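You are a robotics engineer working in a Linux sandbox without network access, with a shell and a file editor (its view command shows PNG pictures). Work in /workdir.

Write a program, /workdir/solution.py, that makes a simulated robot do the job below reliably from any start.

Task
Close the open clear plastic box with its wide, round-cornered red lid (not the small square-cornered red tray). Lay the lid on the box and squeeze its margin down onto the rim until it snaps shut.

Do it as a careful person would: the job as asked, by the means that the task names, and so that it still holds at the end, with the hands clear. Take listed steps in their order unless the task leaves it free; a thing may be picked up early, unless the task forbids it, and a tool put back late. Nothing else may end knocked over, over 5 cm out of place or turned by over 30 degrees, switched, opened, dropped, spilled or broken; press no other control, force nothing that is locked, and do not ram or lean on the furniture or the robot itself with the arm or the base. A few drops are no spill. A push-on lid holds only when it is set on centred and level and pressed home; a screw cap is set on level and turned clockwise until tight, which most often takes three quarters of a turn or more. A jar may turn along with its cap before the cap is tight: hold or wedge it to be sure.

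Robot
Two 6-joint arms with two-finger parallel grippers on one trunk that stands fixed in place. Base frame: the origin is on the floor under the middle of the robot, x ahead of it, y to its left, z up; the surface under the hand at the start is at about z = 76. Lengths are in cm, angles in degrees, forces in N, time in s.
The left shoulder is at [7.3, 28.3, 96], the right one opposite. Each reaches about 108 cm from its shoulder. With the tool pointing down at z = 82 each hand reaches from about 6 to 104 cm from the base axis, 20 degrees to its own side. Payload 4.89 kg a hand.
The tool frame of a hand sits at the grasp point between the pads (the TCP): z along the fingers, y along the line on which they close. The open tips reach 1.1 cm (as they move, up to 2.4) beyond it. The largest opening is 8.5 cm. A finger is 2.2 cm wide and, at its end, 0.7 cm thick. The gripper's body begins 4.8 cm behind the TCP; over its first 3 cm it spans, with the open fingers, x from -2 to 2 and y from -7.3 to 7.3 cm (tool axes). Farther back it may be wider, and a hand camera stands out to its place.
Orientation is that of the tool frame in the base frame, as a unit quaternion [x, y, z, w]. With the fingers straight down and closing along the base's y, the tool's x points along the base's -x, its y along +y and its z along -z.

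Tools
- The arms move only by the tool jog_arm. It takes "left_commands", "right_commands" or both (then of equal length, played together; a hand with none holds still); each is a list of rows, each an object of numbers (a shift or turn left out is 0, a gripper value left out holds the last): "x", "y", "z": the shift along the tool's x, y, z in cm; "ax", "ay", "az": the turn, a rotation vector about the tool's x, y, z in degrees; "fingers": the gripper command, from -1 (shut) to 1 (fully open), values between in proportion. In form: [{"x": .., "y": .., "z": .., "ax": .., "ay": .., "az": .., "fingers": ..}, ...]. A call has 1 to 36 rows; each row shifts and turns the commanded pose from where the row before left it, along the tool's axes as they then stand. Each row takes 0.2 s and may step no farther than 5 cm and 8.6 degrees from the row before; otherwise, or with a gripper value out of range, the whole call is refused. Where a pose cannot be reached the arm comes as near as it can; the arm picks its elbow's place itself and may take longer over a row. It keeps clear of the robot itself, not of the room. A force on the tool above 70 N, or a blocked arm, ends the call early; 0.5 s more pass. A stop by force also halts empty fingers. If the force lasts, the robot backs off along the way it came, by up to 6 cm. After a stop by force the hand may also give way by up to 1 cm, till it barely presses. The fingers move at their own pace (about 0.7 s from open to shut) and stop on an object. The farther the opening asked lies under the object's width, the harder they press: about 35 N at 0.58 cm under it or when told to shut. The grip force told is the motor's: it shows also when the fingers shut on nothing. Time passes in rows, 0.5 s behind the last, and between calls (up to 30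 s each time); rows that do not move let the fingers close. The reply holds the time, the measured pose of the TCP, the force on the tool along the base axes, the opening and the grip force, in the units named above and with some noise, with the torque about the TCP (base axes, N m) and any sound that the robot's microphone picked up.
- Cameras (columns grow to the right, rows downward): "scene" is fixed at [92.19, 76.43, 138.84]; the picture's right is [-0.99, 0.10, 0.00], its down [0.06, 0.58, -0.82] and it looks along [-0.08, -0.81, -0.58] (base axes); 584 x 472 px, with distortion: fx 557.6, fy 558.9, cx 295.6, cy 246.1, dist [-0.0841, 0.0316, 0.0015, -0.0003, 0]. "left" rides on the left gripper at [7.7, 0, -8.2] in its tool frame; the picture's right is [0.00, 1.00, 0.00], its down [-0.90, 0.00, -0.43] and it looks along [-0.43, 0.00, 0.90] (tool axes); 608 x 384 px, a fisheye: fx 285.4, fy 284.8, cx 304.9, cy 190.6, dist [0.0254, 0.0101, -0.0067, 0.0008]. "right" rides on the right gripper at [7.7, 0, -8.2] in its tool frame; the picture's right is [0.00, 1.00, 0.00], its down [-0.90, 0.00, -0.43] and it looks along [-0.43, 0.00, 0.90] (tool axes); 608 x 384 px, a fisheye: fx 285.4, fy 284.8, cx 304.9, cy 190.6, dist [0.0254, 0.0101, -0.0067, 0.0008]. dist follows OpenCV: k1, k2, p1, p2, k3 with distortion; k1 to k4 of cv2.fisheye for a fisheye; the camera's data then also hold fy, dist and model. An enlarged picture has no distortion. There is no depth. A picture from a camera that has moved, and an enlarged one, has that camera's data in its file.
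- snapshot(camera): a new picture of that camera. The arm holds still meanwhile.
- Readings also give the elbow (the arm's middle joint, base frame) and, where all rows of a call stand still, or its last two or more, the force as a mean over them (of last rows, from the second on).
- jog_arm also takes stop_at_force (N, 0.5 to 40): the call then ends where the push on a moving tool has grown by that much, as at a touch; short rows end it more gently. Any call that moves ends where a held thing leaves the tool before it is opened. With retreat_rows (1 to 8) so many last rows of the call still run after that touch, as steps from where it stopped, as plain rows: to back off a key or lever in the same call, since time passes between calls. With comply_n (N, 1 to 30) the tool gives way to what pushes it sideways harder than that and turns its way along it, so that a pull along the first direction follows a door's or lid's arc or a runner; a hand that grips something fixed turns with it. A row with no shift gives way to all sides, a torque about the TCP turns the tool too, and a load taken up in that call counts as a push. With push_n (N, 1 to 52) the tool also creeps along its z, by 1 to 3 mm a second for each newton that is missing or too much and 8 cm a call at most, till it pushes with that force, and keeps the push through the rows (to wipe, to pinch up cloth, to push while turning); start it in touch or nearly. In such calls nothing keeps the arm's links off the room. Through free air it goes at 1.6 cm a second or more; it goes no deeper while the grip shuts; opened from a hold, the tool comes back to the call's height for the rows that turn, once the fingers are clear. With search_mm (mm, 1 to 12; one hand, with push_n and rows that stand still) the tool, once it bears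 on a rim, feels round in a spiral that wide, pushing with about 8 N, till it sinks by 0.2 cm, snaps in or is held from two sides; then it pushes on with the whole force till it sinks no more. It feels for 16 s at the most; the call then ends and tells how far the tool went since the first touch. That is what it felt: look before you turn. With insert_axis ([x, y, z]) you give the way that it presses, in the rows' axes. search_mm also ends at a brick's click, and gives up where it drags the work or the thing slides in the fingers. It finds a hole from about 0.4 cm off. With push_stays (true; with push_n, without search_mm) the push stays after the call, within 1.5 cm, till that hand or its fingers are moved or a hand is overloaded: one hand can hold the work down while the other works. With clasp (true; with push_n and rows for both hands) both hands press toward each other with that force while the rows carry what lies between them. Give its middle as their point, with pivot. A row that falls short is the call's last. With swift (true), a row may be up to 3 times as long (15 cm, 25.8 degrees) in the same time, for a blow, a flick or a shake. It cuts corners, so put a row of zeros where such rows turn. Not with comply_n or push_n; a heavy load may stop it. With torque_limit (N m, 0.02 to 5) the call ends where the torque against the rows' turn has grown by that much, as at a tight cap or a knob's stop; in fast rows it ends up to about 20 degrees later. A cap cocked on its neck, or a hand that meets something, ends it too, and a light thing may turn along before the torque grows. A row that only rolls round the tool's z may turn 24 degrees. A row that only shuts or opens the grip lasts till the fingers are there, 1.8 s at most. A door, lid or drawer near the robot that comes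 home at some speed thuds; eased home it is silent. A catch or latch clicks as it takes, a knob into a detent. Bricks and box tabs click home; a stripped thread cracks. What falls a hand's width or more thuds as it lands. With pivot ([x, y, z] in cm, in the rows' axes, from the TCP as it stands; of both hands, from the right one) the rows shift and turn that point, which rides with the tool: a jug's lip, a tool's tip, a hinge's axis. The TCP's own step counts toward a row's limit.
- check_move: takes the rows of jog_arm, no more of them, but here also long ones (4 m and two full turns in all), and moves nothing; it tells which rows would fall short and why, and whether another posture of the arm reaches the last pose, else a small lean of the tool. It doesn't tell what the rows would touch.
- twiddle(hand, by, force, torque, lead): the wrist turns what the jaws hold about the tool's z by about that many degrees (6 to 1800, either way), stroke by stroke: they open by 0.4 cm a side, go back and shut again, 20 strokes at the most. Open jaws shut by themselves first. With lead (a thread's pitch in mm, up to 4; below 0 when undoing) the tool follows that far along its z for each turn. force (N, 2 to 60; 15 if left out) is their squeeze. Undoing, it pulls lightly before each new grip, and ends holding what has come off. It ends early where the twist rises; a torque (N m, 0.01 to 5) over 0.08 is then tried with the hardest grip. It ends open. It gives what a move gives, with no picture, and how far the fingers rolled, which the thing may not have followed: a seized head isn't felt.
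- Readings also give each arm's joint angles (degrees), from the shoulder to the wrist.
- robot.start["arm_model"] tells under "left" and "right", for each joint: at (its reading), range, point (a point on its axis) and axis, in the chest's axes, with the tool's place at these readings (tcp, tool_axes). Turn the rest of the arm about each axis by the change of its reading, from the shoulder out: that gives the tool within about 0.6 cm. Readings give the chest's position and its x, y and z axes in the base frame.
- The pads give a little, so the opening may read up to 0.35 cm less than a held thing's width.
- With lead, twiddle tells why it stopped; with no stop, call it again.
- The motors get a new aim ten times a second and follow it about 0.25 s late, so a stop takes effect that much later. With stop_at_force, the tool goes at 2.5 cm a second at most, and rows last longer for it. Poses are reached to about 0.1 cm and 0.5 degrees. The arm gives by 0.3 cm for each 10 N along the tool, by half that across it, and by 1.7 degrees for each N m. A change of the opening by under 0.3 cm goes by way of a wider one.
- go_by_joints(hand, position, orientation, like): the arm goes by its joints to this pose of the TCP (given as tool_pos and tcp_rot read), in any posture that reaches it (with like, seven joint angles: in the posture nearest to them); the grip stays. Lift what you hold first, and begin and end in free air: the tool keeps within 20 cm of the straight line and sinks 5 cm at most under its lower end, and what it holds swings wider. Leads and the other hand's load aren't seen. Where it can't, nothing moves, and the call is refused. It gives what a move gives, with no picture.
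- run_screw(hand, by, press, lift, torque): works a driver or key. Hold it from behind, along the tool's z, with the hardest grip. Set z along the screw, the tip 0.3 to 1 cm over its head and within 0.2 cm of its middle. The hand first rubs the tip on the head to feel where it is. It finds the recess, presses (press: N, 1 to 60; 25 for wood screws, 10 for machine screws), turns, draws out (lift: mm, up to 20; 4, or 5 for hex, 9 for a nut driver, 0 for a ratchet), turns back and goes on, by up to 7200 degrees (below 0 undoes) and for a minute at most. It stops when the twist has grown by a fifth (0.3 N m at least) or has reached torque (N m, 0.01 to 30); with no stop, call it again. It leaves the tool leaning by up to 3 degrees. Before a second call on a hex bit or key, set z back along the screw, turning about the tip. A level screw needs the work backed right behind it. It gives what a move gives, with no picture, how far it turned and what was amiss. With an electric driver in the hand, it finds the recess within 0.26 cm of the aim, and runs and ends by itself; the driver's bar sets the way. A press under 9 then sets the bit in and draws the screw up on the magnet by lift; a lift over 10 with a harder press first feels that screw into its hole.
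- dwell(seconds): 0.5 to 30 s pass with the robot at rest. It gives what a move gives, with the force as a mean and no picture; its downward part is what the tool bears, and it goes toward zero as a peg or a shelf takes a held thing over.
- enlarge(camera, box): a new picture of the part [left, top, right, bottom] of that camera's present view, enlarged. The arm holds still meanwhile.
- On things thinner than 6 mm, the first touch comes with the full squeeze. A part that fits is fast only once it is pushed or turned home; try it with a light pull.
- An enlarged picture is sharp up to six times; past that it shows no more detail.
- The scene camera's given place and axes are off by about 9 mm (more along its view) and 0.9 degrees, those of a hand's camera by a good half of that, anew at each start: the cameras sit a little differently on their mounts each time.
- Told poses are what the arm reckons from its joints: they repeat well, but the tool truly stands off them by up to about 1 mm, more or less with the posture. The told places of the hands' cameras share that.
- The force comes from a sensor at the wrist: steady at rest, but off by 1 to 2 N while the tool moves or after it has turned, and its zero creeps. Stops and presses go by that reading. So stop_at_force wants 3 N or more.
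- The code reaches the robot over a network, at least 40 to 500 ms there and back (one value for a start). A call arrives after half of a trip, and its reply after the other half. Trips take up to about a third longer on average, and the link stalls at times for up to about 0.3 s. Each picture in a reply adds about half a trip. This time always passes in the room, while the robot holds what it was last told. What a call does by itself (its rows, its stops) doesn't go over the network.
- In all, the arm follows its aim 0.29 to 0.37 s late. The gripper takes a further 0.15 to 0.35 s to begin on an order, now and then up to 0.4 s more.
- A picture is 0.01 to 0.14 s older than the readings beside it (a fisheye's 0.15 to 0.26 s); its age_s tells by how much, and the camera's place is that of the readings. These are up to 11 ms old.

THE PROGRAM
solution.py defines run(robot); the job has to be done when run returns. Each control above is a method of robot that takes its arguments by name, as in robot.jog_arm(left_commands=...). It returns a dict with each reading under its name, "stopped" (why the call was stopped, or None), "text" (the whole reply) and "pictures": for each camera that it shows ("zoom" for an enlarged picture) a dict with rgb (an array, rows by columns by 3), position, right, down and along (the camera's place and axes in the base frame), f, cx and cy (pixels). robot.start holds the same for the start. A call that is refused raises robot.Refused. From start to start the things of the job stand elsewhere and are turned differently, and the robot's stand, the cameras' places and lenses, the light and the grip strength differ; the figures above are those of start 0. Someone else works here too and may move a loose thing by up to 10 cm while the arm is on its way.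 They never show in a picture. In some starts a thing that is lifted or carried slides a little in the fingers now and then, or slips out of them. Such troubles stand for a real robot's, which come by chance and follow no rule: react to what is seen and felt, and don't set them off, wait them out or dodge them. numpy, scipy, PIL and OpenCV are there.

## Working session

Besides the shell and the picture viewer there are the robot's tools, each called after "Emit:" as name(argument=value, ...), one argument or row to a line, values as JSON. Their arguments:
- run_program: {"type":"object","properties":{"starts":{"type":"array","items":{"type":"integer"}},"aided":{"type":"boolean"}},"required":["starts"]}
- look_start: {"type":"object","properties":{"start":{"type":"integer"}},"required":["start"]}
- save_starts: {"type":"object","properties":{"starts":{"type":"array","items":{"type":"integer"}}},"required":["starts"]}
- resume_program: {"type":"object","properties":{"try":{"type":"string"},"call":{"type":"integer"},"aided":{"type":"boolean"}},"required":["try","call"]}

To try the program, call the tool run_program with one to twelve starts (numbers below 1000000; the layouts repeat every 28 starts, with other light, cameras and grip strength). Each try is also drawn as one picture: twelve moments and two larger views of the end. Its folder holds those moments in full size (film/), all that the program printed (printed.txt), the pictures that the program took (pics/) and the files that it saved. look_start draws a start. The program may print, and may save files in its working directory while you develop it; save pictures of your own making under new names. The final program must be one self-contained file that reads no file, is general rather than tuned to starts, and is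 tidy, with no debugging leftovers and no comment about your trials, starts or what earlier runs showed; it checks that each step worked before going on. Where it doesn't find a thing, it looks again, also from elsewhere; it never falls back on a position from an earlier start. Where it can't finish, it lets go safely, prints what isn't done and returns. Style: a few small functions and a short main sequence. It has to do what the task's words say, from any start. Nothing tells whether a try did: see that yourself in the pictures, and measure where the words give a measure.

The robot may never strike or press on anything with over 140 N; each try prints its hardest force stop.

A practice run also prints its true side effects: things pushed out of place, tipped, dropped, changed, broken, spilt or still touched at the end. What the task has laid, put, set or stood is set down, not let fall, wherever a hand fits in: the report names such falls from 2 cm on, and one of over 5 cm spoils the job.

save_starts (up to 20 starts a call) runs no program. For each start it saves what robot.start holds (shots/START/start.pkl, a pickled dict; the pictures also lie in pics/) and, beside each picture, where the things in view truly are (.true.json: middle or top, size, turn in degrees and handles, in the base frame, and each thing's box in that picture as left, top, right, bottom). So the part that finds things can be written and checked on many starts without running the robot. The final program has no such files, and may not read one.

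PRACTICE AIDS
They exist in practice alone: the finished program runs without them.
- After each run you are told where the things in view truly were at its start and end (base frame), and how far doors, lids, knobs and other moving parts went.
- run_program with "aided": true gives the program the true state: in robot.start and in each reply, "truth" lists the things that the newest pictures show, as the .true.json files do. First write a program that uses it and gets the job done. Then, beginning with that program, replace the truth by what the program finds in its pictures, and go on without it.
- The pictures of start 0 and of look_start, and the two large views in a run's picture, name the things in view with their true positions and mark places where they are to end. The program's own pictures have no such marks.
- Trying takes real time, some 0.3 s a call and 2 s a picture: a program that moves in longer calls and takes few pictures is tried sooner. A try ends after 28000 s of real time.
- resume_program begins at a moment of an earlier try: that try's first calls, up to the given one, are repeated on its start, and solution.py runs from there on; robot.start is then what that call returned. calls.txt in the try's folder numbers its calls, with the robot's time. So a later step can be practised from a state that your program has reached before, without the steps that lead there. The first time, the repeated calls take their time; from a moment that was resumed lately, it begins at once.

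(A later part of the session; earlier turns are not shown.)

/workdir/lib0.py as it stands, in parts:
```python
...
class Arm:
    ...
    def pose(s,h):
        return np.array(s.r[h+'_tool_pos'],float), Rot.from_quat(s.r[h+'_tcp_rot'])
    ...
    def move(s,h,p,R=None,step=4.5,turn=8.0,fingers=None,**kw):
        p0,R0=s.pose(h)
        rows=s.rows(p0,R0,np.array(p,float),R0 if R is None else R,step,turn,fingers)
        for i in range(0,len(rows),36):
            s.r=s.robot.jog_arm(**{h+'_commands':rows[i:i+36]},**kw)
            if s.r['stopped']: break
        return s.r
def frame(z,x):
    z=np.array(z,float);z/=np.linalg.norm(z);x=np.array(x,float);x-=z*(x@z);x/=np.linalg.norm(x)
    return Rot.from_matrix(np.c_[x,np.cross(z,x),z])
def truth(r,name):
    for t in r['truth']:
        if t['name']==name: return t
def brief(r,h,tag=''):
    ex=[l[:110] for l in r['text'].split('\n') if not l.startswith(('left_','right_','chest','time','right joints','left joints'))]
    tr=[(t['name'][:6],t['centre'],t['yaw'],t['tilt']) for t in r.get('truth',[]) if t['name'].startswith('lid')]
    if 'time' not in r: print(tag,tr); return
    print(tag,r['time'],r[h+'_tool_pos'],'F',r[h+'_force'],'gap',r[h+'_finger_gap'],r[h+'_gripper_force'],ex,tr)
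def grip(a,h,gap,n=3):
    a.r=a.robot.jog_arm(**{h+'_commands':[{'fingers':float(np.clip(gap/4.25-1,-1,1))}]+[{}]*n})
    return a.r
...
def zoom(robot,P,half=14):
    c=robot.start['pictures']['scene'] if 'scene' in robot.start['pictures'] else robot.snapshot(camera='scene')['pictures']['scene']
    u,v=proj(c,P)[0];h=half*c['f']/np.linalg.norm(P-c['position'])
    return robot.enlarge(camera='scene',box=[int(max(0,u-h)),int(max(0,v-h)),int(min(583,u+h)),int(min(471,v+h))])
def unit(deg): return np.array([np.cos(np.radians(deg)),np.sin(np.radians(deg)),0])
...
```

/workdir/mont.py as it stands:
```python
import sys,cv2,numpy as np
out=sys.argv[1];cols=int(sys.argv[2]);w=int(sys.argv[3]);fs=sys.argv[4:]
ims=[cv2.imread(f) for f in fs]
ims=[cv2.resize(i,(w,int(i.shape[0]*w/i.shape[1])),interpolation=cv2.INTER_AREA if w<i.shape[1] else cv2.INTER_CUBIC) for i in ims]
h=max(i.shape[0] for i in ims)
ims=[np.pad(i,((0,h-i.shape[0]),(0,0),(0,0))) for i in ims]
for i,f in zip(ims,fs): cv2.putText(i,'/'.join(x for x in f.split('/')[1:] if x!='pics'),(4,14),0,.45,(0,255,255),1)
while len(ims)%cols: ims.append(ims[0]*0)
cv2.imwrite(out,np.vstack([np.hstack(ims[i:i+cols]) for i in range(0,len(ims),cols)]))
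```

View /workdir/my/m.png

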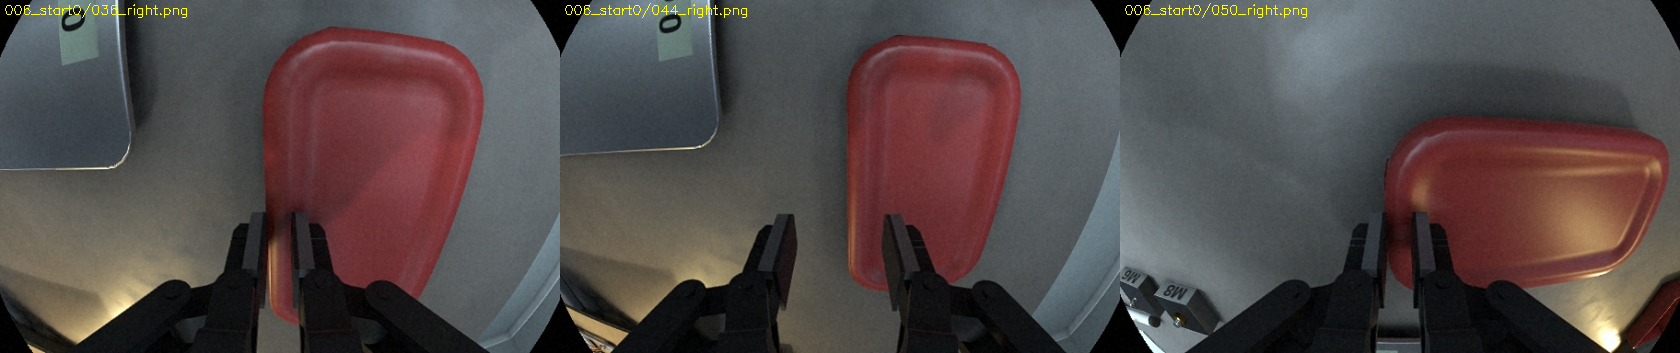

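```bash
cd /workdir && cat >> lib0.py <<'EOF'
def lidp(robot,h,name='lid'):
    t=truth(robot.dwell(seconds=0.5),name);y=(t['yaw']+45)%180-45
    return np.array([*t['centre'][:2],0]),unit(y),unit(y+90)
EOF
cat lib0.py > solution.py; cat >> solution.py <<'EOF'
def run(robot):
    a=Arm(robot);h='right'
    for k in range(3):
        c,u,v=lidp(robot,h)
        R=frame(-Z,-u)
        g=c-u*(8.5+1.1-0.25)
        a.move(h,g+Z*85,R,fingers=1)
        a.move(h,g+Z*78.4,R)
        for gap in [6,0]:
            grip(a,h,gap)
        r=a.move(h,g+Z*85.5,R,step=1);brief(r,h,'lift')
        if r[h+'_finger_gap']<4: continue
        b,ub,vb=lidp(robot,h,'lidded plastic box');Rb=frame(-Z,-ub)
        g=b-ub*9.4
        r=a.move(h,g+Z*85.5,Rb,step=1.5);brief(r,h,'over')
        if r[h+'_finger_gap']>4: break
    r=a.move(h,g+Z*85,Rb,step=1.5);brief(r,h,'over')
    robot.snapshot(camera=h)
    r=a.move(h,g+Z*81,Rb,step=0.2,stop_at_force=4);brief(r,h,'down')
    robot.snapshot(camera=h);zoom(robot,b+Z*82)
    brief(grip(a,h,8.5),h,'open')
    a.move(h,g+Z*88,Rb);grip(a,h,0)
    zoom(robot,b+Z*82)
    for off in [-7.9*ub,4.3*vb,-4.3*vb,4*ub]:
        a.move(h,b+off+Z*87,Rb)
        brief(a.move(h,b+off+Z*83.5,Rb,step=0.2,stop_at_force=4),h,'touch')
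        for f in [15,30,45]:
            a.r=robot.jog_arm(**{h+'_commands':[{}]*5},push_n=f);brief(a.r,h,'push')
        a.move(h,b+off+Z*87,Rb)
    a.move(h,b+Z*95-ub*10,Rb)
    zoom(robot,b+Z*82)
EOF
cat > pr.sh <<'EOF'
#!/bin/bash
sed "s/('lidded', /(B /; s/('lid', /(L /; s/(right hand): the force on the tool changed by as much as was asked.*pose n[a-z ]*//;s/(left hand): the force on the tool changed by as much as was asked.*pose n[a-z ]*//" $(ls -d runs/$1* | tail -1)/printed.txt
EOF
chmod +x pr.sh
```

```text
(no output)
```

Emit:
run_program(
  starts=[3],
  aided=true,
)

```text
start 3: the program ran to its end; ended at 107 s after 57 calls; force stops 0; side effects: none; picture: runs/007_start3/film.png
truly, at the start (base frame, cm): lidded plastic box middle [84.1, 6.2, 79.0], turned 51.0 degrees; brass hex nut middle [72.8, -40.3, 78.5], turned -133.0 degrees; M8 thread gauge middle [72.8, -40.3, 77.7], turned -133.0 degrees; flat digital scale tare button middle [82.7, -32.4, 77.9], slid to -0.0 (shut 0.0, open 0.2); M6 thread gauge middle [67.2, -45.9, 77.7], turned -136.0 degrees; lid middle [84.9, -11.3, 77.8], turned -135.0 degrees; thin hex bolt middle [59.6, -53.5, 77.8], turned -135.0 degrees; beech bolt stand middle [57.3, -55.9, 77.2], turned -135.0 degrees; flat digital scale middle [92.6, -34.6, 76.9], turned -135.0 degrees; thick hex bolt middle [54.9, -58.2, 78.2], turned -135.0 degrees; marker pen middle [65.8, -58.7, 76.9], turned -127.0 degrees; bench sponge middle [84.2, -51.6, 77.6]
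truly, at the end (base frame, cm): lidded plastic box middle [85.8, 7.3, 79.0], turned 52.0 degrees; lid middle [85.8, 7.3, 82.1], turned -128.0 degrees; flat digital scale tare button middle [82.7, -32.4, 77.9], slid to -0.0 (shut 0.0, open 0.2); flat digital scale middle [92.6, -34.6, 76.9], turned -135.0 degrees; red reject tray middle [115.4, -3.9, 77.4], turned -135.0 degrees; brass hex nut middle [72.8, -40.3, 78.5], turned -133.0 degrees; M8 thread gauge middle [72.8, -40.3, 77.7], turned -133.0 degrees; small orange block middle [119.1, -15.5, 83.3], turned -107.0 degrees
truly, parts that move: flat digital scale tare button slides from 0 (shut) to 2 (open) mm: -0 at the start, -0 to -0 on the way, -0 at the end; top tool pedestal drawer slides from 0 (shut) to 455 (open) mm: 0 at the start, 0 to 0 on the way, 0 at the end
.1], -129.0, 2)]
push 68.9 [79.24, 0.05, 85.05] F [-7.3, -4.0, 44.7] gap 0.0 15.1 [] [('lidded', [84.2, 6.2, 79.1], 51.0, 0), ('lid', [84.2, 6.3, 82.1], -129.0, 2)]
touch 75.1 [80.7, 8.99, 84.94] F [0.2, 0.3, 0.8] gap 0.0 15.5 ['stopped in row 11 (right hand): the force on the tool changed by as much as was asked; the commanded pose now '] [('lidded', [84.8, 9.9, 79.0], 50.0, 0), ('lid', [84.8, 9.9, 82.1], -130.0, 0)]
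push 77.2 [80.69, 9.01, 84.89] F [-2.6, -0.5, 14.4] gap 0.0 14.9 [] [('lidded', [84.8, 9.9, 79.0], 50.0, 0), ('lid', [84.8, 9.9, 82.1], -130.0, 0)]
push 79.2 [80.71, 9.0, 84.83] F [-4.8, -2.5, 29.5] gap 0.0 14.4 [] [('lidded', [84.9, 9.9, 79.0], 50.0, 0), ('lid', [84.9, 10.0, 82.0], -130.0, 0)]
push 81.2 [80.74, 9.01, 84.81] F [-5.4, -0.4, 45.1] gap 0.0 14.9 [] [('lidded', [84.9, 9.9, 79.0], 50.0, 0), ('lid', [84.9, 10.0, 82.0], -130.0, 0)]
touch 86.8 [84.7, 5.16, 84.91] F [-0.1, 0.7, 3.0] gap 0.0 14.8 ['right hand out of reach, approached as far as the arm can: row 8 (row 8: joint 3 at its end (1 is at the shoul', 'stopped in row 9 (right hand): the force on the tool changed by as much as was asked; the commanded pose now l'] [('lidded', [86.8, 8.4, 79.0], 52.0, 0), ('lid', [86.8, 8.4, 82.1], -128.0, 0)]
push 88.8 [84.69, 5.15, 84.88] F [-1.2, 0.3, 13.9] gap 0.0 15.1 [] [('lidded', [86.8, 8.4, 79.0], 52.0, 0), ('lid', [86.8, 8.4, 82.1], -128.0, 0)]
push 90.8 [84.69, 5.16, 84.84] F [-2.7, -0.4, 29.5] gap 0.0 14.7 [] [('lidded', [86.8, 8.4, 79.0], 52.0, 0), ('lid', [86.8, 8.4, 82.0], -128.0, 0)]
push 92.9 [84.7, 5.16, 84.82] F [-3.4, -0.9, 44.9] gap 0.0 15.1 [] [('lidded', [86.8, 8.4, 79.0], 52.0, 0), ('lid', [86.9, 8.4, 82.0], -128.0, 0)]
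touch 96.9 [85.08, 4.96, 84.89] F [-1.0, -0.8, 4.5] gap 0.0 15.5 ['right hand out of reach, approached as far as the arm can: row 3 (row 3: joint 3 at its end (1 is at the shoul', 'stopped in row 3 (right hand): the force on the tool changed by as much as was asked; the commanded pose now l'] [('lidded', [87.2, 8.2, 79.0], 52.0, 0), ('lid', [87.2, 8.2, 82.1], -128.0, 0)]
push 98.9 [85.09, 4.97, 84.86] F [-2.0, -1.1, 13.9] gap 0.0 15.2 [] [('lidded', [87.2, 8.2, 79.0], 52.0, 0), ('lid', [87.2, 8.3, 82.1], -128.0, 0)]
push 101.0 [85.1, 4.98, 84.83] F [-2.4, -1.0, 29.2] gap 0.0 15.6 [] [('lidded', [87.2, 8.2, 79.0], 52.0, 0), ('lid', [87.3, 8.3, 82.0], -128.0, 0)]
push 103.0 [85.12, 4.99, 84.81] F [-4.4, -1.5, 44.9] gap 0.0 14.6 [] [('lidded', [87.3, 8.2, 79.0], 52.0, 0), ('lid', [87.3, 8.3, 82.0], -128.0, 0)]
```

```bash
cd /workdir && ./pr.sh 007 | head -12; python3 mont.py my/m.png 3 560 $(ls runs/007_start3/pics/*.png | grep -v 000_ | tail -6)
```

```text
lift 12.2 [78.29, -17.86, 85.19] F [-0.1, -1.5, -0.4] gap 0.0 20.2 ['stopped in row 8 (right hand): the held thing left the tool; the commanded pose is now the measured one'] [(B [84.1, 6.2, 79.0], 51.0, 0), (L [85.0, -11.2, 77.8], -135.0, 0)]
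lift 25.2 [78.33, -17.81, 85.45] F [0.1, -1.5, -0.8] gap 5.01 24.6 [] [(B [84.1, 6.2, 79.0], 51.0, 0), (L [84.9, -11.2, 84.8], -135.0, 0)]
over 28.9 [78.26, -9.95, 85.59] F [0.3, -2.2, -0.8] gap 0.0 19.8 ['stopped in row 8 (right hand): the held thing left the tool; the commanded pose is now the measured one'] [(B [84.1, 6.2, 79.0], 51.0, 0), (L [84.8, -7.9, 77.8], -132.0, 0)]
lift 40.5 [78.55, -14.85, 85.41] F [-0.3, -2.0, -0.8] gap 5.01 24.9 [] [(B [84.1, 6.2, 79.0], 51.0, 0), (L [84.8, -7.9, 84.9], -132.0, 0)]
over 44.9 [78.3, -1.12, 85.52] F [0.0, -1.9, -0.9] gap 5.01 24.8 [] [(B [84.1, 6.2, 79.0], 51.0, 0), (L [84.2, 6.1, 85.1], -130.0, 0)]
over 46.1 [78.12, -1.09, 84.97] F [0.4, -1.8, -0.9] gap 5.01 24.9 [] [(B [84.1, 6.2, 79.0], 51.0, 0), (L [84.0, 6.2, 84.5], -129.0, 0)]
down 49.9 [78.18, -1.09, 83.35] F [-0.7, 0.3, 1.3] gap 5.01 24.7 ['stopped in row 11 '] [(B [84.1, 6.2, 79.0], 51.0, 0), (L [84.1, 6.2, 82.9], -129.0, 0)]
open 53.5 [78.18, -1.09, 83.36] F [-0.4, 0.1, 0.2] gap 8.48 0.0 [] [(B [84.1, 6.2, 79.0], 51.0, 0), (L [84.1, 6.2, 82.1], -129.0, 0)]
touch 62.8 [79.19, 0.03, 85.25] F [-0.5, -0.2, 2.8] gap 0.0 14.9 ['stopped in row 13 '] [(B [84.1, 6.2, 79.0], 51.0, 0), (L [84.1, 6.2, 82.1], -129.0, 0)]
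push 64.9 [79.19, 0.04, 85.1] F [-4.3, -2.0, 15.4] gap 0.0 14.9 [] [(B [84.1, 6.2, 79.0], 51.0, 0), (L [84.1, 6.2, 82.1], -129.0, 1)]
push 66.9 [79.2, 0.03, 85.07] F [-3.8, -2.5, 28.9] gap 0.0 15.3 [] [(B [84.1, 6.2, 79.1], 51.0, 0), (L [84.2, 6.2, 82.1], -129.0, 2)]
push 68.9 [79.24, 0.05, 85.05] F [-7.3, -4.0, 44.7] gap 0.0 15.1 [] [(B [84.2, 6.2, 79.1], 51.0, 0), (L [84.2, 6.3, 82.1], -129.0, 2)]
```

View /workdir/my/m.png

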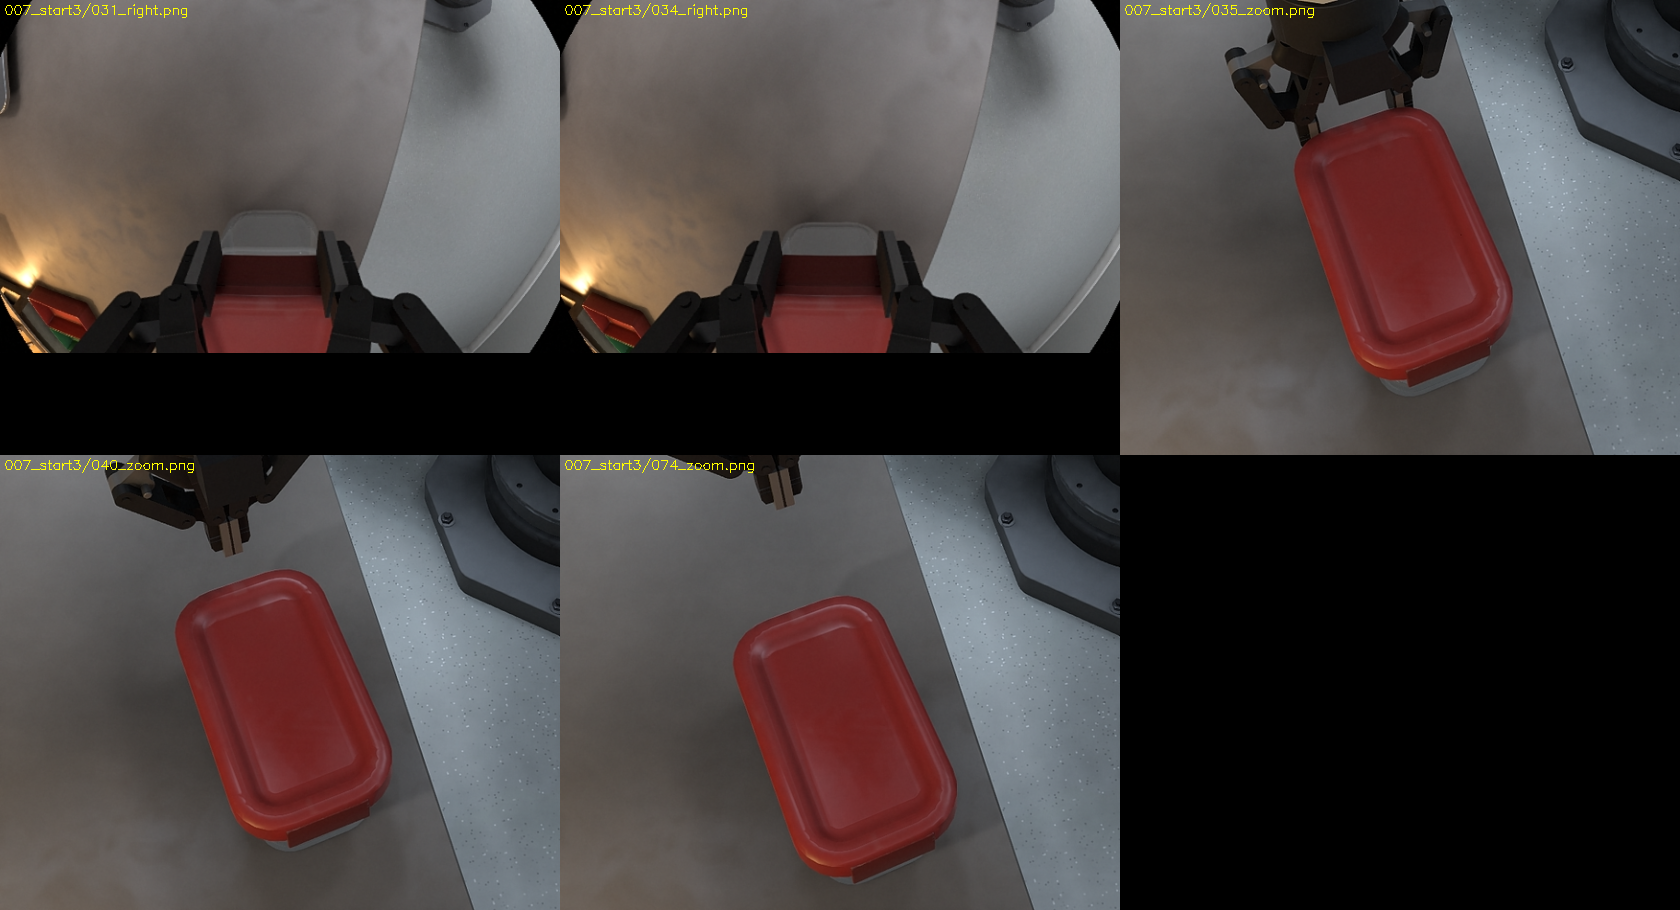

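```bash
cd /workdir && sed -n 24,36p runs/007_start3/calls.txt | tr '\n' ';'; cat >> lib0.py <<'EOF'
def up(a,h,z):
    for k in range(2):
        p,R=a.pose(h);p[2]=z;r=a.move(h,p,R)
        if 'sound' in r['text'] or 'click' in r['text']: print(r['text'])
    return r
def pulltest(a,robot,h):
    c,u,v=lidp(robot,h);R=frame(-Z,-u);g=c-u*9.35
    a.move(h,g+Z*88,R,fingers=1);a.move(h,g+Z*82.8,R)
    grip(a,h,6);grip(a,h,0)
    brief(a.move(h,g+Z*83.8,R,step=.5),h,'PULL')
    a.move(h,g+Z*82.8,R,step=.5);grip(a,h,8.5);a.move(h,g+Z*88,R);grip(a,h,0)
EOF
cat lib0.py > solution.py; cat >> solution.py <<'EOF'
def run(robot):
    a=Arm(robot);h='right'
    a.r=robot.dwell(seconds=0.5)
    print([t for t in a.r['truth'] if t['name'].startswith('lid')], a.r.keys())
    pulltest(a,robot,h)
EOF
```

```text
24 46.5 s snapshot;25 49.9 s jog_arm;26 50.2 s snapshot;27 50.8 s enlarge;28 53.5 s jog_arm;29 54.9 s jog_arm;30 57.5 s jog_arm;31 57.9 s enlarge;32 59.4 s jog_arm;33 62.8 s jog_arm;34 64.9 s jog_arm;35 66.9 s jog_arm;36 68.9 s jog_arm;
```

Emit:
resume_program(
  try="007_start3",
  call=56,
  aided=true,
)

```text
start 3: the program ran to its end; ended at 127 s after 11 calls; force stops 0; side effects: none; picture: runs/008_start3/film.png
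truly, at the start (base frame, cm): lidded plastic box middle [84.1, 6.2, 79.0], turned 51.0 degrees; brass hex nut middle [72.8, -40.3, 78.5], turned -133.0 degrees; M8 thread gauge middle [72.8, -40.3, 77.7], turned -133.0 degrees; flat digital scale tare button middle [82.7, -32.4, 77.9], slid to -0.0 (shut 0.0, open 0.2); M6 thread gauge middle [67.2, -45.9, 77.7], turned -136.0 degrees; lid middle [84.9, -11.3, 77.8], turned -135.0 degrees; thin hex bolt middle [59.6, -53.5, 77.8], turned -135.0 degrees; beech bolt stand middle [57.3, -55.9, 77.2], turned -135.0 degrees; flat digital scale middle [92.6, -34.6, 76.9], turned -135.0 degrees; thick hex bolt middle [54.9, -58.2, 78.2], turned -135.0 degrees; marker pen middle [65.8, -58.7, 76.9], turned -127.0 degrees; bench sponge middle [84.2, -51.6, 77.6]
truly, at the end (base frame, cm): lidded plastic box middle [85.7, 7.3, 79.0], turned 52.0 degrees; lid middle [85.7, 7.4, 82.1], turned -128.0 degrees; flat digital scale tare button middle [82.7, -32.4, 77.9], slid to -0.0 (shut 0.0, open 0.2); red reject tray middle [115.4, -3.9, 77.4], turned -135.0 degrees; flat digital scale middle [92.6, -34.6, 76.9], turned -135.0 degrees; brass hex nut middle [72.8, -40.3, 78.5], turned -133.0 degrees; small orange block middle [119.1, -15.5, 83.3], turned -107.0 degrees; green pass tray middle [120.8, 1.5, 77.4], turned -135.0 degrees; M8 thread gauge middle [72.8, -40.3, 77.7], turned -133.0 degrees
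truly, parts that move: flat digital scale tare button slides from 0 (shut) to 2 (open) mm: -0 at the start, -0 to -0 on the way, -0 at the end; top tool pedestal drawer slides from 0 (shut) to 455 (open) mm: 0 at the start, 0 to 0 on the way, 0 at the end
[{'name': 'lidded plastic box', 'centre': [85.8, 7.3, 79.0], 'size': [16.2, 9.0, 6.1], 'yaw': 52.0, 'tilt': 0, 'foot_top_z': [76.0, 82.1]}, {'name': 'lid', 'centre': [85.8, 7.3, 82.1], 'size': [17.0, 9.8, 1.7], 'yaw': -128.0, 'tilt': 0, 'foot_top_z': [81.2, 82.9]}] dict_keys(['stopped', 'text', 'time', 'left_tool_pos', 'left_tcp_rot', 'left_force', 'left_mean force', 'left_wrist_torque', 'left_finger_gap', 'left_gripper_force', 'left_joint angles', 'left_elbow', 'right_tool_pos', 'right_tcp_rot', 'right_force', 'right_mean force', 'right_wrist_torque', 'right_finger_gap', 'right_gripper_force', 'right_joint angles', 'right_elbow', 'chest position', 'chest axes', 'truth', 'pictures'])
PULL 119.0 [80.09, -0.04, 83.8] F [0.0, -0.2, -1.4] gap 5.01 24.9 [] [('lidded', [85.9, 7.3, 80.0], 52.0, 0), ('lid', [85.9, 7.3, 83.0], -128.0, 0)]
```

```bash
cd /workdir && cat lib0.py > solution.py; cat >> solution.py <<'EOF'
def run(robot):
    a=Arm(robot);h='right'
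    a.r=robot.dwell(seconds=0.5)
    pulltest(a,robot,h)
    for f in [8,15,22,30,40,50]:
        b,ub,vb=lidp(robot,h);Rb=frame(-Z,-ub);off=-4.3*vb-2*ub
        a.move(h,b+off+Z*87,Rb)
        brief(a.move(h,b+off+Z*84.5,Rb,step=0.2,stop_at_force=3),h,'touch')
        a.r=robot.jog_arm(**{h+'_commands':[{}]*5},push_n=f);brief(a.r,h,'push')
        up(a,h,88)
        pulltest(a,robot,h)
EOF
```

```text
(no output)
```

Emit:
resume_program(
  try="007_start3",
  call=30,
  aided=true,
)

```text
start 3: the program ran to its end; ended at 259 s after 107 calls; force stops 0; side effects: none; picture: runs/009_start3/film.png
truly, at the start (base frame, cm): lidded plastic box middle [84.1, 6.2, 79.0], turned 51.0 degrees; brass hex nut middle [72.8, -40.3, 78.5], turned -133.0 degrees; M8 thread gauge middle [72.8, -40.3, 77.7], turned -133.0 degrees; flat digital scale tare button middle [82.7, -32.4, 77.9], slid to -0.0 (shut 0.0, open 0.2); M6 thread gauge middle [67.2, -45.9, 77.7], turned -136.0 degrees; lid middle [84.9, -11.3, 77.8], turned -135.0 degrees; thin hex bolt middle [59.6, -53.5, 77.8], turned -135.0 degrees; beech bolt stand middle [57.3, -55.9, 77.2], turned -135.0 degrees; flat digital scale middle [92.6, -34.6, 76.9], turned -135.0 degrees; thick hex bolt middle [54.9, -58.2, 78.2], turned -135.0 degrees; marker pen middle [65.8, -58.7, 76.9], turned -127.0 degrees; bench sponge middle [84.2, -51.6, 77.6]
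truly, at the end (base frame, cm): lidded plastic box middle [84.2, 6.0, 79.0], turned 50.0 degrees; lid middle [84.2, 6.0, 82.1], turned -130.0 degrees; flat digital scale tare button middle [82.7, -32.4, 77.9], slid to -0.0 (shut 0.0, open 0.2); flat digital scale middle [92.6, -34.6, 76.9], turned -135.0 degrees; red reject tray middle [115.4, -3.9, 77.4], turned -135.0 degrees; brass hex nut middle [72.8, -40.3, 78.5], turned -133.0 degrees; M8 thread gauge middle [72.8, -40.3, 77.7], turned -133.0 degrees; small orange block middle [119.1, -15.5, 83.3], turned -107.0 degrees; green pass tray middle [120.8, 1.5, 77.4], turned -135.0 degrees
truly, parts that move: flat digital scale tare button slides from 0 (shut) to 2 (open) mm: -0 at the start, -0 to -0 on the way, -0 at the end; top tool pedestal drawer slides from 0 (shut) to 455 (open) mm: 0 at the start, 0 to 0 on the way, 0 at the end
 85.25] F [0.8, -0.3, 14.9] gap 0.0 15.0 [] [('lidded', [84.3, 6.3, 79.0], 51.0, 0), ('lid', [84.3, 6.3, 82.1], -130.0, 1)]
PULL 130.1 [78.23, -0.92, 83.78] F [0.0, 0.0, -0.8] gap 5.01 24.5 [] [('lidded', [84.1, 6.2, 79.9], 50.0, 0), ('lid', [84.1, 6.2, 83.0], -130.0, 0)]
touch 144.5 [86.24, 2.1, 85.28] F [-0.1, -0.5, 0.6] gap 0.0 17.9 ['stopped in row 11 (right hand): the force on the tool changed by as much as was asked; the commanded pose now '] [('lidded', [84.2, 6.3, 79.0], 50.0, 0), ('lid', [84.2, 6.3, 82.1], -130.0, 0)]
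push 146.6 [86.25, 1.98, 85.25] F [1.6, -0.2, 20.9] gap 0.0 15.7 [] [('lidded', [84.2, 6.3, 79.1], 50.0, 1), ('lid', [84.2, 6.3, 82.1], -130.0, 1)]
PULL 160.2 [78.13, -0.84, 83.79] F [0.0, -0.2, -1.3] gap 5.01 24.7 [] [('lidded', [84.0, 6.4, 80.0], 51.0, 0), ('lid', [84.0, 6.4, 83.0], -129.0, 0)]
touch 174.5 [86.17, 2.26, 85.28] F [0.1, 0.4, 0.9] gap 0.0 15.2 ['stopped in row 11 (right hand): the force on the tool changed by as much as was asked; the commanded pose now '] [('lidded', [84.0, 6.4, 79.0], 51.0, 0), ('lid', [84.0, 6.4, 82.1], -129.0, 0)]
push 176.6 [86.2, 2.18, 85.26] F [2.3, 0.1, 29.1] gap 0.0 14.9 [] [('lidded', [84.0, 6.3, 79.1], 51.0, 1), ('lid', [84.1, 6.3, 82.1], -129.0, 1)]
PULL 189.6 [78.17, -1.01, 83.79] F [0.0, 0.1, -1.6] gap 5.01 24.5 [] [('lidded', [83.9, 6.3, 80.0], 51.0, 0), ('lid', [84.0, 6.3, 83.0], -129.0, 0)]
touch 204.1 [86.17, 2.01, 85.28] F [-0.1, -0.2, 1.0] gap 0.0 15.6 ['stopped in row 12 (right hand): the force on the tool changed by as much as was asked; the commanded pose now '] [('lidded', [84.1, 6.3, 79.0], 51.0, 0), ('lid', [84.1, 6.3, 82.1], -129.0, 0)]
push 206.1 [86.25, 1.95, 85.23] F [0.3, -3.4, 37.5] gap 0.0 14.5 [] [('lidded', [84.1, 6.3, 79.1], 51.0, 1), ('lid', [84.2, 6.2, 82.1], -129.0, 1)]
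PULL 221.1 [78.29, -0.94, 83.75] F [0.0, 0.1, -1.6] gap 5.01 24.9 [] [('lidded', [84.1, 6.3, 80.0], 51.0, 0), ('lid', [84.2, 6.3, 83.0], -129.0, 0)]
touch 235.5 [86.27, 2.08, 85.3] F [0.1, -0.6, 0.8] gap 0.0 15.8 ['stopped in row 11 (right hand): the force on the tool changed by as much as was asked; the commanded pose now '] [('lidded', [84.2, 6.3, 79.0], 51.0, 0), ('lid', [84.2, 6.3, 82.1], -129.0, 0)]
push 237.5 [86.46, 1.92, 85.2] F [1.5, -3.1, 45.6] gap 0.0 15.7 [] [('lidded', [84.3, 6.2, 79.1], 51.0, 2), ('lid', [84.4, 6.1, 82.2], -129.0, 2)]
PULL 250.6 [78.39, -1.07, 83.76] F [-0.2, -0.2, -1.7] gap 5.01 24.5 [] [('lidded', [84.3, 6.1, 80.0], 50.0, 0), ('lid', [84.3, 6.1, 83.0], -130.0, 0)]
```

```bash
cd /workdir && ./pr.sh 009 | head -10
```

```text
PULL 69.9 [78.19, -1.08, 83.74] F [-0.1, -0.2, -0.3] gap 5.01 24.9 [] [(B [84.1, 6.2, 79.0], 51.0, 0), (L [84.1, 6.2, 83.1], -129.0, 1)]
touch 84.3 [86.21, 1.93, 85.3] F [0.3, -0.4, 1.0] gap 0.0 14.9 ['stopped in row 12 '] [(B [84.1, 6.2, 79.0], 51.0, 0), (L [84.1, 6.2, 82.1], -129.0, 0)]
push 86.4 [86.24, 1.92, 85.1] F [-0.7, -0.5, 7.2] gap 0.0 19.7 [] [(B [84.1, 6.2, 79.0], 51.0, 0), (L [84.1, 6.2, 82.0], -129.0, 2)]
PULL 100.1 [78.26, -1.08, 83.73] F [0.0, -0.3, -1.7] gap 5.01 24.5 [] [(B [84.2, 6.2, 80.0], 51.0, 0), (L [84.2, 6.2, 83.0], -129.0, 0)]
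touch 114.4 [86.26, 1.91, 85.28] F [-0.2, 0.0, 1.2] gap 0.0 20.2 ['stopped in row 11 '] [(B [84.2, 6.3, 79.0], 51.0, 0), (L [84.3, 6.3, 82.1], -130.0, 0)]
push 116.5 [86.29, 1.87, 85.25] F [0.8, -0.3, 14.9] gap 0.0 15.0 [] [(B [84.3, 6.3, 79.0], 51.0, 0), (L [84.3, 6.3, 82.1], -130.0, 1)]
PULL 130.1 [78.23, -0.92, 83.78] F [0.0, 0.0, -0.8] gap 5.01 24.5 [] [(B [84.1, 6.2, 79.9], 50.0, 0), (L [84.1, 6.2, 83.0], -130.0, 0)]
touch 144.5 [86.24, 2.1, 85.28] F [-0.1, -0.5, 0.6] gap 0.0 17.9 ['stopped in row 11 '] [(B [84.2, 6.3, 79.0], 50.0, 0), (L [84.2, 6.3, 82.1], -130.0, 0)]
push 146.6 [86.25, 1.98, 85.25] F [1.6, -0.2, 20.9] gap 0.0 15.7 [] [(B [84.2, 6.3, 79.1], 50.0, 1), (L [84.2, 6.3, 82.1], -130.0, 1)]
PULL 160.2 [78.13, -0.84, 83.79] F [0.0, -0.2, -1.3] gap 5.01 24.7 [] [(B [84.0, 6.4, 80.0], 51.0, 0), (L [84.0, 6.4, 83.0], -129.0, 0)]
```

```bash
cd /workdir && python3 - <<'EOF'
s=open('lib0.py').read()
s=s.replace("if not l.startswith(('left_','right_','chest','time','right joints','left joints'))","if not l.startswith(('chest','time','right joints','left joints')) and not any(k in l.split(':')[0] for k in ['tool_pos','tcp_rot','_force','mean force','torque','finger_gap','joint angles','elbow'])").replace("l[:110]","(l[:20] if 'as much as was asked' in l else l[:150])")
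s=s.replace("tr=[(t['name'][:6],t['centre'],t['yaw'],t['tilt'])","tr=[(t['centre'],t['yaw'],t['tilt'])")
open('lib0.py','w').write(s)
EOF
cat lib0.py > solution.py; cat >> solution.py <<'EOF'
def run(robot):
    a=Arm(robot);h='right'
    a.r=robot.dwell(seconds=0.5)
    b,ub,vb=lidp(robot,h);Rb=frame(-Z,-ub);off=-3*ub
    grip(a,h,7.9)
    for k in range(2):
        a.move(h,b+off+Z*87,Rb)
        a.move(h,b+off+Z*84.5,Rb)
        for i in range(16):
            a.r=robot.jog_arm(**{h+'_commands':[{'z':0.08},{},{}]});brief(a.r,h,'push')
        up(a,h,88)
    pulltest(a,robot,h)
EOF
```

```text
(no output)
```

Emit:
resume_program(
  try="007_start3",
  call=30,
  aided=true,
)

```text
start 3: the program ran to its end; ended at 146 s after 53 calls; force stops 0; side effects: none; picture: runs/010_start3/film.png
truly, at the start (base frame, cm): lidded plastic box middle [84.1, 6.2, 79.0], turned 51.0 degrees; brass hex nut middle [72.8, -40.3, 78.5], turned -133.0 degrees; M8 thread gauge middle [72.8, -40.3, 77.7], turned -133.0 degrees; flat digital scale tare button middle [82.7, -32.4, 77.9], slid to -0.0 (shut 0.0, open 0.2); M6 thread gauge middle [67.2, -45.9, 77.7], turned -136.0 degrees; lid middle [84.9, -11.3, 77.8], turned -135.0 degrees; thin hex bolt middle [59.6, -53.5, 77.8], turned -135.0 degrees; beech bolt stand middle [57.3, -55.9, 77.2], turned -135.0 degrees; flat digital scale middle [92.6, -34.6, 76.9], turned -135.0 degrees; thick hex bolt middle [54.9, -58.2, 78.2], turned -135.0 degrees; marker pen middle [65.8, -58.7, 76.9], turned -127.0 degrees; bench sponge middle [84.2, -51.6, 77.6]
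truly, at the end (base frame, cm): lidded plastic box middle [84.1, 6.3, 79.0], turned 51.0 degrees; lid middle [84.1, 6.3, 81.9], turned -129.0 degrees; flat digital scale tare button middle [82.7, -32.4, 77.9], slid to -0.0 (shut 0.0, open 0.2); flat digital scale middle [92.6, -34.6, 76.9], turned -135.0 degrees; red reject tray middle [115.4, -3.9, 77.4], turned -135.0 degrees; brass hex nut middle [72.8, -40.3, 78.5], turned -133.0 degrees; M8 thread gauge middle [72.8, -40.3, 77.7], turned -133.0 degrees; small orange block middle [119.1, -15.5, 83.3], turned -107.0 degrees; green pass tray middle [120.8, 1.5, 77.4], turned -135.0 degrees
truly, parts that move: flat digital scale tare button slides from 0 (shut) to 2 (open) mm: -0 at the start, -0 to -0 on the way, -0 at the end
 81.9], -129.0, 0)]
push 90.6 [82.26, 3.86, 83.98] F [-1.8, -1.2, 12.8] gap 8.15 5.4 [] [([84.1, 6.2, 79.0], 51.0, 0), ([84.1, 6.2, 81.9], -129.0, 0)]
push 92.2 [82.25, 3.87, 83.96] F [-0.1, 0.2, 14.0] gap 8.2 6.1 [] [([84.1, 6.2, 79.0], 51.0, 0), ([84.1, 6.2, 81.9], -129.0, 0)]
push 99.0 [82.22, 3.94, 84.37] F [0.0, 0.4, 0.2] gap 7.87 0.1 [] [([84.1, 6.2, 79.0], 51.0, 0), ([84.1, 6.2, 81.9], -129.0, 0)]
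push 100.6 [82.21, 3.95, 84.29] F [0.1, 0.2, 0.1] gap 7.87 0.1 [] [([84.1, 6.2, 79.0], 51.0, 0), ([84.1, 6.2, 81.9], -129.0, 0)]
push 102.2 [82.2, 3.96, 84.2] F [0.3, -0.1, -0.4] gap 7.87 0.0 [] [([84.1, 6.2, 79.0], 51.0, 0), ([84.1, 6.2, 81.9], -129.0, 0)]
push 103.9 [82.22, 3.93, 84.12] F [-0.1, 0.0, 0.1] gap 7.87 0.1 [] [([84.1, 6.2, 79.0], 51.0, 0), ([84.1, 6.2, 81.9], -129.0, 0)]
push 105.5 [82.23, 3.93, 84.1] F [0.4, -0.1, 1.9] gap 7.92 0.1 [] [([84.1, 6.2, 79.0], 51.0, 0), ([84.1, 6.2, 81.9], -129.0, 0)]
push 107.2 [82.23, 3.93, 84.09] F [0.1, -0.1, 2.7] gap 7.92 1.4 [] [([84.1, 6.2, 79.0], 51.0, 0), ([84.1, 6.2, 81.9], -129.0, 0)]
push 108.8 [82.22, 3.93, 84.08] F [-0.2, -0.5, 4.2] gap 7.92 0.3 [] [([84.1, 6.2, 79.0], 51.0, 0), ([84.1, 6.2, 81.9], -129.0, 0)]
push 110.4 [82.22, 3.94, 84.07] F [-0.9, -0.5, 6.1] gap 7.95 2.0 [] [([84.1, 6.2, 79.0], 51.0, 0), ([84.1, 6.2, 81.9], -129.0, 0)]
push 112.1 [82.22, 3.94, 84.07] F [-0.6, -0.6, 5.7] gap 7.95 1.5 [] [([84.1, 6.2, 79.0], 51.0, 0), ([84.1, 6.2, 81.9], -129.0, 0)]
push 113.7 [82.22, 3.96, 84.06] F [-0.8, -0.5, 7.3] gap 8.01 2.4 [] [([84.1, 6.2, 79.0], 51.0, 0), ([84.1, 6.2, 81.9], -129.0, 0)]
push 115.3 [82.22, 3.97, 84.04] F [-1.3, -0.9, 9.0] gap 8.04 3.9 [] [([84.1, 6.2, 79.0], 51.0, 0), ([84.1, 6.2, 81.9], -129.0, 0)]
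push 117.0 [82.22, 3.97, 84.04] F [-0.8, -0.4, 8.9] gap 8.04 3.6 [] [([84.1, 6.2, 79.0], 51.0, 0), ([84.1, 6.2, 81.9], -129.0, 0)]
push 118.6 [82.23, 3.97, 84.02] F [-1.4, -0.9, 10.5] gap 8.09 4.1 [] [([84.1, 6.2, 79.0], 51.0, 0), ([84.1, 6.2, 81.9], -129.0, 0)]
push 120.3 [82.26, 3.99, 83.99] F [-1.7, -0.7, 12.1] gap 8.15 5.3 [] [([84.1, 6.2, 79.0], 51.0, 0), ([84.1, 6.2, 81.9], -129.0, 0)]
push 121.9 [82.27, 4.0, 83.99] F [-1.7, -0.8, 12.4] gap 8.12 5.4 [] [([84.1, 6.2, 79.0], 51.0, 0), ([84.1, 6.2, 81.9], -129.0, 0)]
push 123.5 [82.24, 4.01, 83.97] F [-0.1, 0.9, 13.3] gap 8.15 6.3 [] [([84.1, 6.2, 79.0], 51.0, 0), ([84.1, 6.2, 81.9], -129.0, 0)]
PULL 137.2 [78.16, -1.04, 83.78] F [-0.3, 0.6, -1.4] gap 5.01 25.1 [] [([84.1, 6.3, 80.1], 51.0, 0), ([84.0, 6.3, 83.0], -129.0, 0)]
```

```bash
cd /workdir && ./pr.sh 010 | head -22
```

```text
push 67.4 [82.18, 3.84, 84.42] F [0.2, 0.2, -0.1] gap 7.87 0.0 [] [([84.1, 6.2, 79.0], 51.0, 0), ([84.1, 6.2, 82.1], -129.0, 0)]
push 69.0 [82.18, 3.86, 84.33] F [0.0, 0.2, -0.2] gap 7.87 0.0 [] [([84.1, 6.2, 79.0], 51.0, 0), ([84.1, 6.2, 82.1], -129.0, 0)]
push 70.7 [82.18, 3.86, 84.34] F [0.1, 0.2, 0.2] gap 7.87 0.1 [] [([84.1, 6.2, 79.0], 51.0, 0), ([84.1, 6.2, 82.1], -129.0, 0)]
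push 72.3 [82.18, 3.85, 84.26] F [-0.1, 0.3, 0.8] gap 7.92 0.2 [] [([84.1, 6.2, 79.0], 51.0, 0), ([84.1, 6.1, 82.1], -129.0, 0)]
push 74.0 [82.18, 3.85, 84.22] F [-0.2, 0.1, 2.5] gap 7.92 0.9 [] [([84.1, 6.2, 79.0], 51.0, 0), ([84.1, 6.1, 82.1], -129.0, 0)]
push 75.6 [82.19, 3.85, 84.21] F [0.0, 0.4, 4.3] gap 7.92 0.6 [] [([84.1, 6.2, 79.0], 51.0, 0), ([84.1, 6.1, 82.0], -129.0, 0)]
push 77.2 [82.19, 3.85, 84.21] F [-0.3, 0.1, 4.0] gap 7.95 1.0 [] [([84.1, 6.2, 79.0], 51.0, 0), ([84.1, 6.1, 82.0], -129.0, 0)]
push 78.9 [82.19, 3.87, 84.18] F [-0.4, 0.4, 5.6] gap 7.95 1.8 [] [([84.1, 6.2, 79.0], 51.0, 0), ([84.1, 6.2, 82.0], -129.0, 0)]
push 80.5 [82.22, 3.88, 84.15] F [-0.5, -0.1, 7.1] gap 8.01 2.7 [] [([84.1, 6.2, 79.0], 51.0, 0), ([84.1, 6.2, 82.0], -129.0, 0)]
push 82.2 [82.22, 3.89, 84.15] F [-0.2, 0.0, 7.1] gap 8.01 2.4 [] [([84.1, 6.2, 79.0], 51.0, 0), ([84.1, 6.2, 82.0], -129.0, 0)]
push 83.8 [82.24, 3.85, 84.1] F [-1.1, -0.6, 8.8] gap 8.04 3.5 [] [([84.1, 6.2, 79.0], 51.0, 0), ([84.1, 6.2, 82.0], -129.0, 1)]
push 85.6 [82.22, 3.86, 84.06] F [-1.3, -0.5, 9.0] gap 8.04 3.2 [] [([84.1, 6.2, 79.0], 51.0, 0), ([84.1, 6.2, 82.0], -129.0, 1)]
push 87.3 [82.25, 3.86, 84.01] F [-1.6, -0.5, 9.4] gap 8.09 4.0 ['heard: snap'] [([84.1, 6.2, 79.0], 51.0, 0), ([84.1, 6.2, 81.9], -129.0, 0)]
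push 88.9 [82.23, 3.87, 84.0] F [0.1, 0.7, 11.1] gap 8.09 4.0 [] [([84.1, 6.2, 79.0], 51.0, 0), ([84.1, 6.2, 81.9], -129.0, 0)]
push 90.6 [82.26, 3.86, 83.98] F [-1.8, -1.2, 12.8] gap 8.15 5.4 [] [([84.1, 6.2, 79.0], 51.0, 0), ([84.1, 6.2, 81.9], -129.0, 0)]
push 92.2 [82.25, 3.87, 83.96] F [-0.1, 0.2, 14.0] gap 8.2 6.1 [] [([84.1, 6.2, 79.0], 51.0, 0), ([84.1, 6.2, 81.9], -129.0, 0)]
push 99.0 [82.22, 3.94, 84.37] F [0.0, 0.4, 0.2] gap 7.87 0.1 [] [([84.1, 6.2, 79.0], 51.0, 0), ([84.1, 6.2, 81.9], -129.0, 0)]
push 100.6 [82.21, 3.95, 84.29] F [0.1, 0.2, 0.1] gap 7.87 0.1 [] [([84.1, 6.2, 79.0], 51.0, 0), ([84.1, 6.2, 81.9], -129.0, 0)]
push 102.2 [82.2, 3.96, 84.2] F [0.3, -0.1, -0.4] gap 7.87 0.0 [] [([84.1, 6.2, 79.0], 51.0, 0), ([84.1, 6.2, 81.9], -129.0, 0)]
push 103.9 [82.22, 3.93, 84.12] F [-0.1, 0.0, 0.1] gap 7.87 0.1 [] [([84.1, 6.2, 79.0], 51.0, 0), ([84.1, 6.2, 81.9], -129.0, 0)]
push 105.5 [82.23, 3.93, 84.1] F [0.4, -0.1, 1.9] gap 7.92 0.1 [] [([84.1, 6.2, 79.0], 51.0, 0), ([84.1, 6.2, 81.9], -129.0, 0)]
push 107.2 [82.23, 3.93, 84.09] F [0.1, -0.1, 2.7] gap 7.92 1.4 [] [([84.1, 6.2, 79.0], 51.0, 0), ([84.1, 6.2, 81.9], -129.0, 0)]
```

```bash
cd /workdir && cat lib0.py > solution.py; cat >> solution.py <<'EOF'
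def run(robot):
    a=Arm(robot);h='left'
    t=truth(robot.start,'lidded plastic box');b=np.array([*t['centre'][:2],0]);y=t['yaw']-180
    def tool(y,tilt):
        u=unit(y);return frame(-Z*np.cos(np.radians(tilt))+u*np.sin(np.radians(tilt)),-u)
    def pose(b,y,tilt,z):
        R=tool(y,tilt);return b-unit(y)*3-unit(y+90)*4.2+Z*z,R
    brief(a.move(h,*pose(b,y,35,90),fingers=-0.1),h,'above')
    robot.snapshot(camera=h)
    robot.enlarge(camera=h,box=[150,80,454,384])
    brief(a.move(h,*pose(b,y,35,82)),h,'down')
    brief(grip(a,h,0),h,'grip')
    robot.snapshot(camera=h)
    brief(a.move(h,*pose(b-unit(45)*8,y+20,35,82),step=1,turn=2),h,'slide')
    brief(a.move(h,*pose(b-unit(45)*16,y+45,35,82),step=1,turn=2),h,'slide')
    brief(grip(a,h,3),h,'open')
    brief(a.move(h,*pose(b-unit(45)*16,y+45,35,92)),h,'up')
    robot.snapshot(camera=h)
EOF
```

```text
(no output)
```

Emit:
run_program(
  starts=[0],
  aided=true,
)

```text
start 0: the program ran to its end; ended at 17 s after 11 calls; force stops 0; side effects: lot box tipped; lot box was pushed out of place; picture: runs/011_start0/film.png
truly, at the start (base frame, cm): lidded plastic box middle [105.6, 22.9, 79.0], turned 138.0 degrees; lid middle [84.9, -11.3, 77.8], turned -135.0 degrees; brass hex nut middle [72.8, -40.3, 78.5], turned -133.0 degrees
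truly, at the end (base frame, cm): lidded plastic box middle [105.3, 8.5, 79.0], turned 63.0 degrees; lid middle [84.9, -11.3, 77.8], turned -135.0 degrees; red reject tray middle [115.4, -3.9, 77.4], turned -135.0 degrees; green pass tray middle [120.8, 1.5, 77.4], turned -135.0 degrees; small orange block middle [119.1, -15.5, 83.3], turned -107.0 degrees; flat digital scale tare button middle [82.7, -32.4, 77.9], slid to -0.0 (shut 0.0, open 0.2); hex nut middle [133.7, -0.9, 82.3], turned -123.0 degrees; small washer middle [133.2, -3.2, 82.1], turned -135.0 degrees; flat digital scale middle [92.6, -34.6, 76.9], turned -135.0 degrees; short hex bolt middle [133.3, -5.8, 82.6], turned 58.0 degrees; undersize washer middle [130.6, 21.9, 76.5], turned -135.0 degrees; brass hex nut middle [72.8, -40.3, 78.5], turned -133.0 degrees
truly, parts that move: flat digital scale tare button slides from 0 (shut) to 2 (open) mm: -0 at the start, -0 to -0 on the way, -0 at the end
above 2.6 [100.51, 21.81, 89.93] F [1.3, 0.0, -0.2] gap 3.83 0.0 [] [([105.6, 22.9, 79.0], 138.0, 0), ([84.9, -11.3, 77.8], -135.0, 0)]
down 4.0 [100.63, 21.73, 82.11] F [2.9, -0.5, 1.0] gap 3.89 0.4 [] [([107.5, 19.9, 79.3], 132.0, 2), ([84.9, -11.3, 77.8], -135.0, 0)]
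grip 6.2 [100.63, 21.76, 82.02] F [1.2, 0.6, -0.1] gap 0.0 28.0 [] [([105.3, 8.5, 79.0], 63.0, 180), ([84.9, -11.3, 77.8], -135.0, 0)]
slide 9.3 [95.6, 14.48, 82.06] F [1.3, 0.3, -0.8] gap 0.0 28.4 [] [([105.3, 8.5, 79.0], 63.0, 180), ([84.9, -11.3, 77.8], -135.0, 0)]
slide 12.6 [91.56, 7.23, 81.99] F [1.3, 0.2, 0.0] gap 0.0 28.2 [] [([105.3, 8.5, 79.0], 63.0, 180), ([84.9, -11.3, 77.8], -135.0, 0)]
open 14.8 [91.56, 7.23, 81.99] F [1.7, 0.5, -0.1] gap 3.0 0.0 [] [([105.3, 8.5, 79.0], 63.0, 180), ([84.9, -11.3, 77.8], -135.0, 0)]
up 16.4 [91.54, 7.23, 92.04] F [0.8, -0.5, -0.8] gap 3.0 0.0 [] [([105.3, 8.5, 79.0], 63.0, 180), ([84.9, -11.3, 77.8], -135.0, 0)]
```

```bash
cd /workdir && python3 mont.py my/m.png 4 450 $(ls runs/011_start0/pics/*.png | grep -v 000_ | tail -6)
```

```text
(no output)
```

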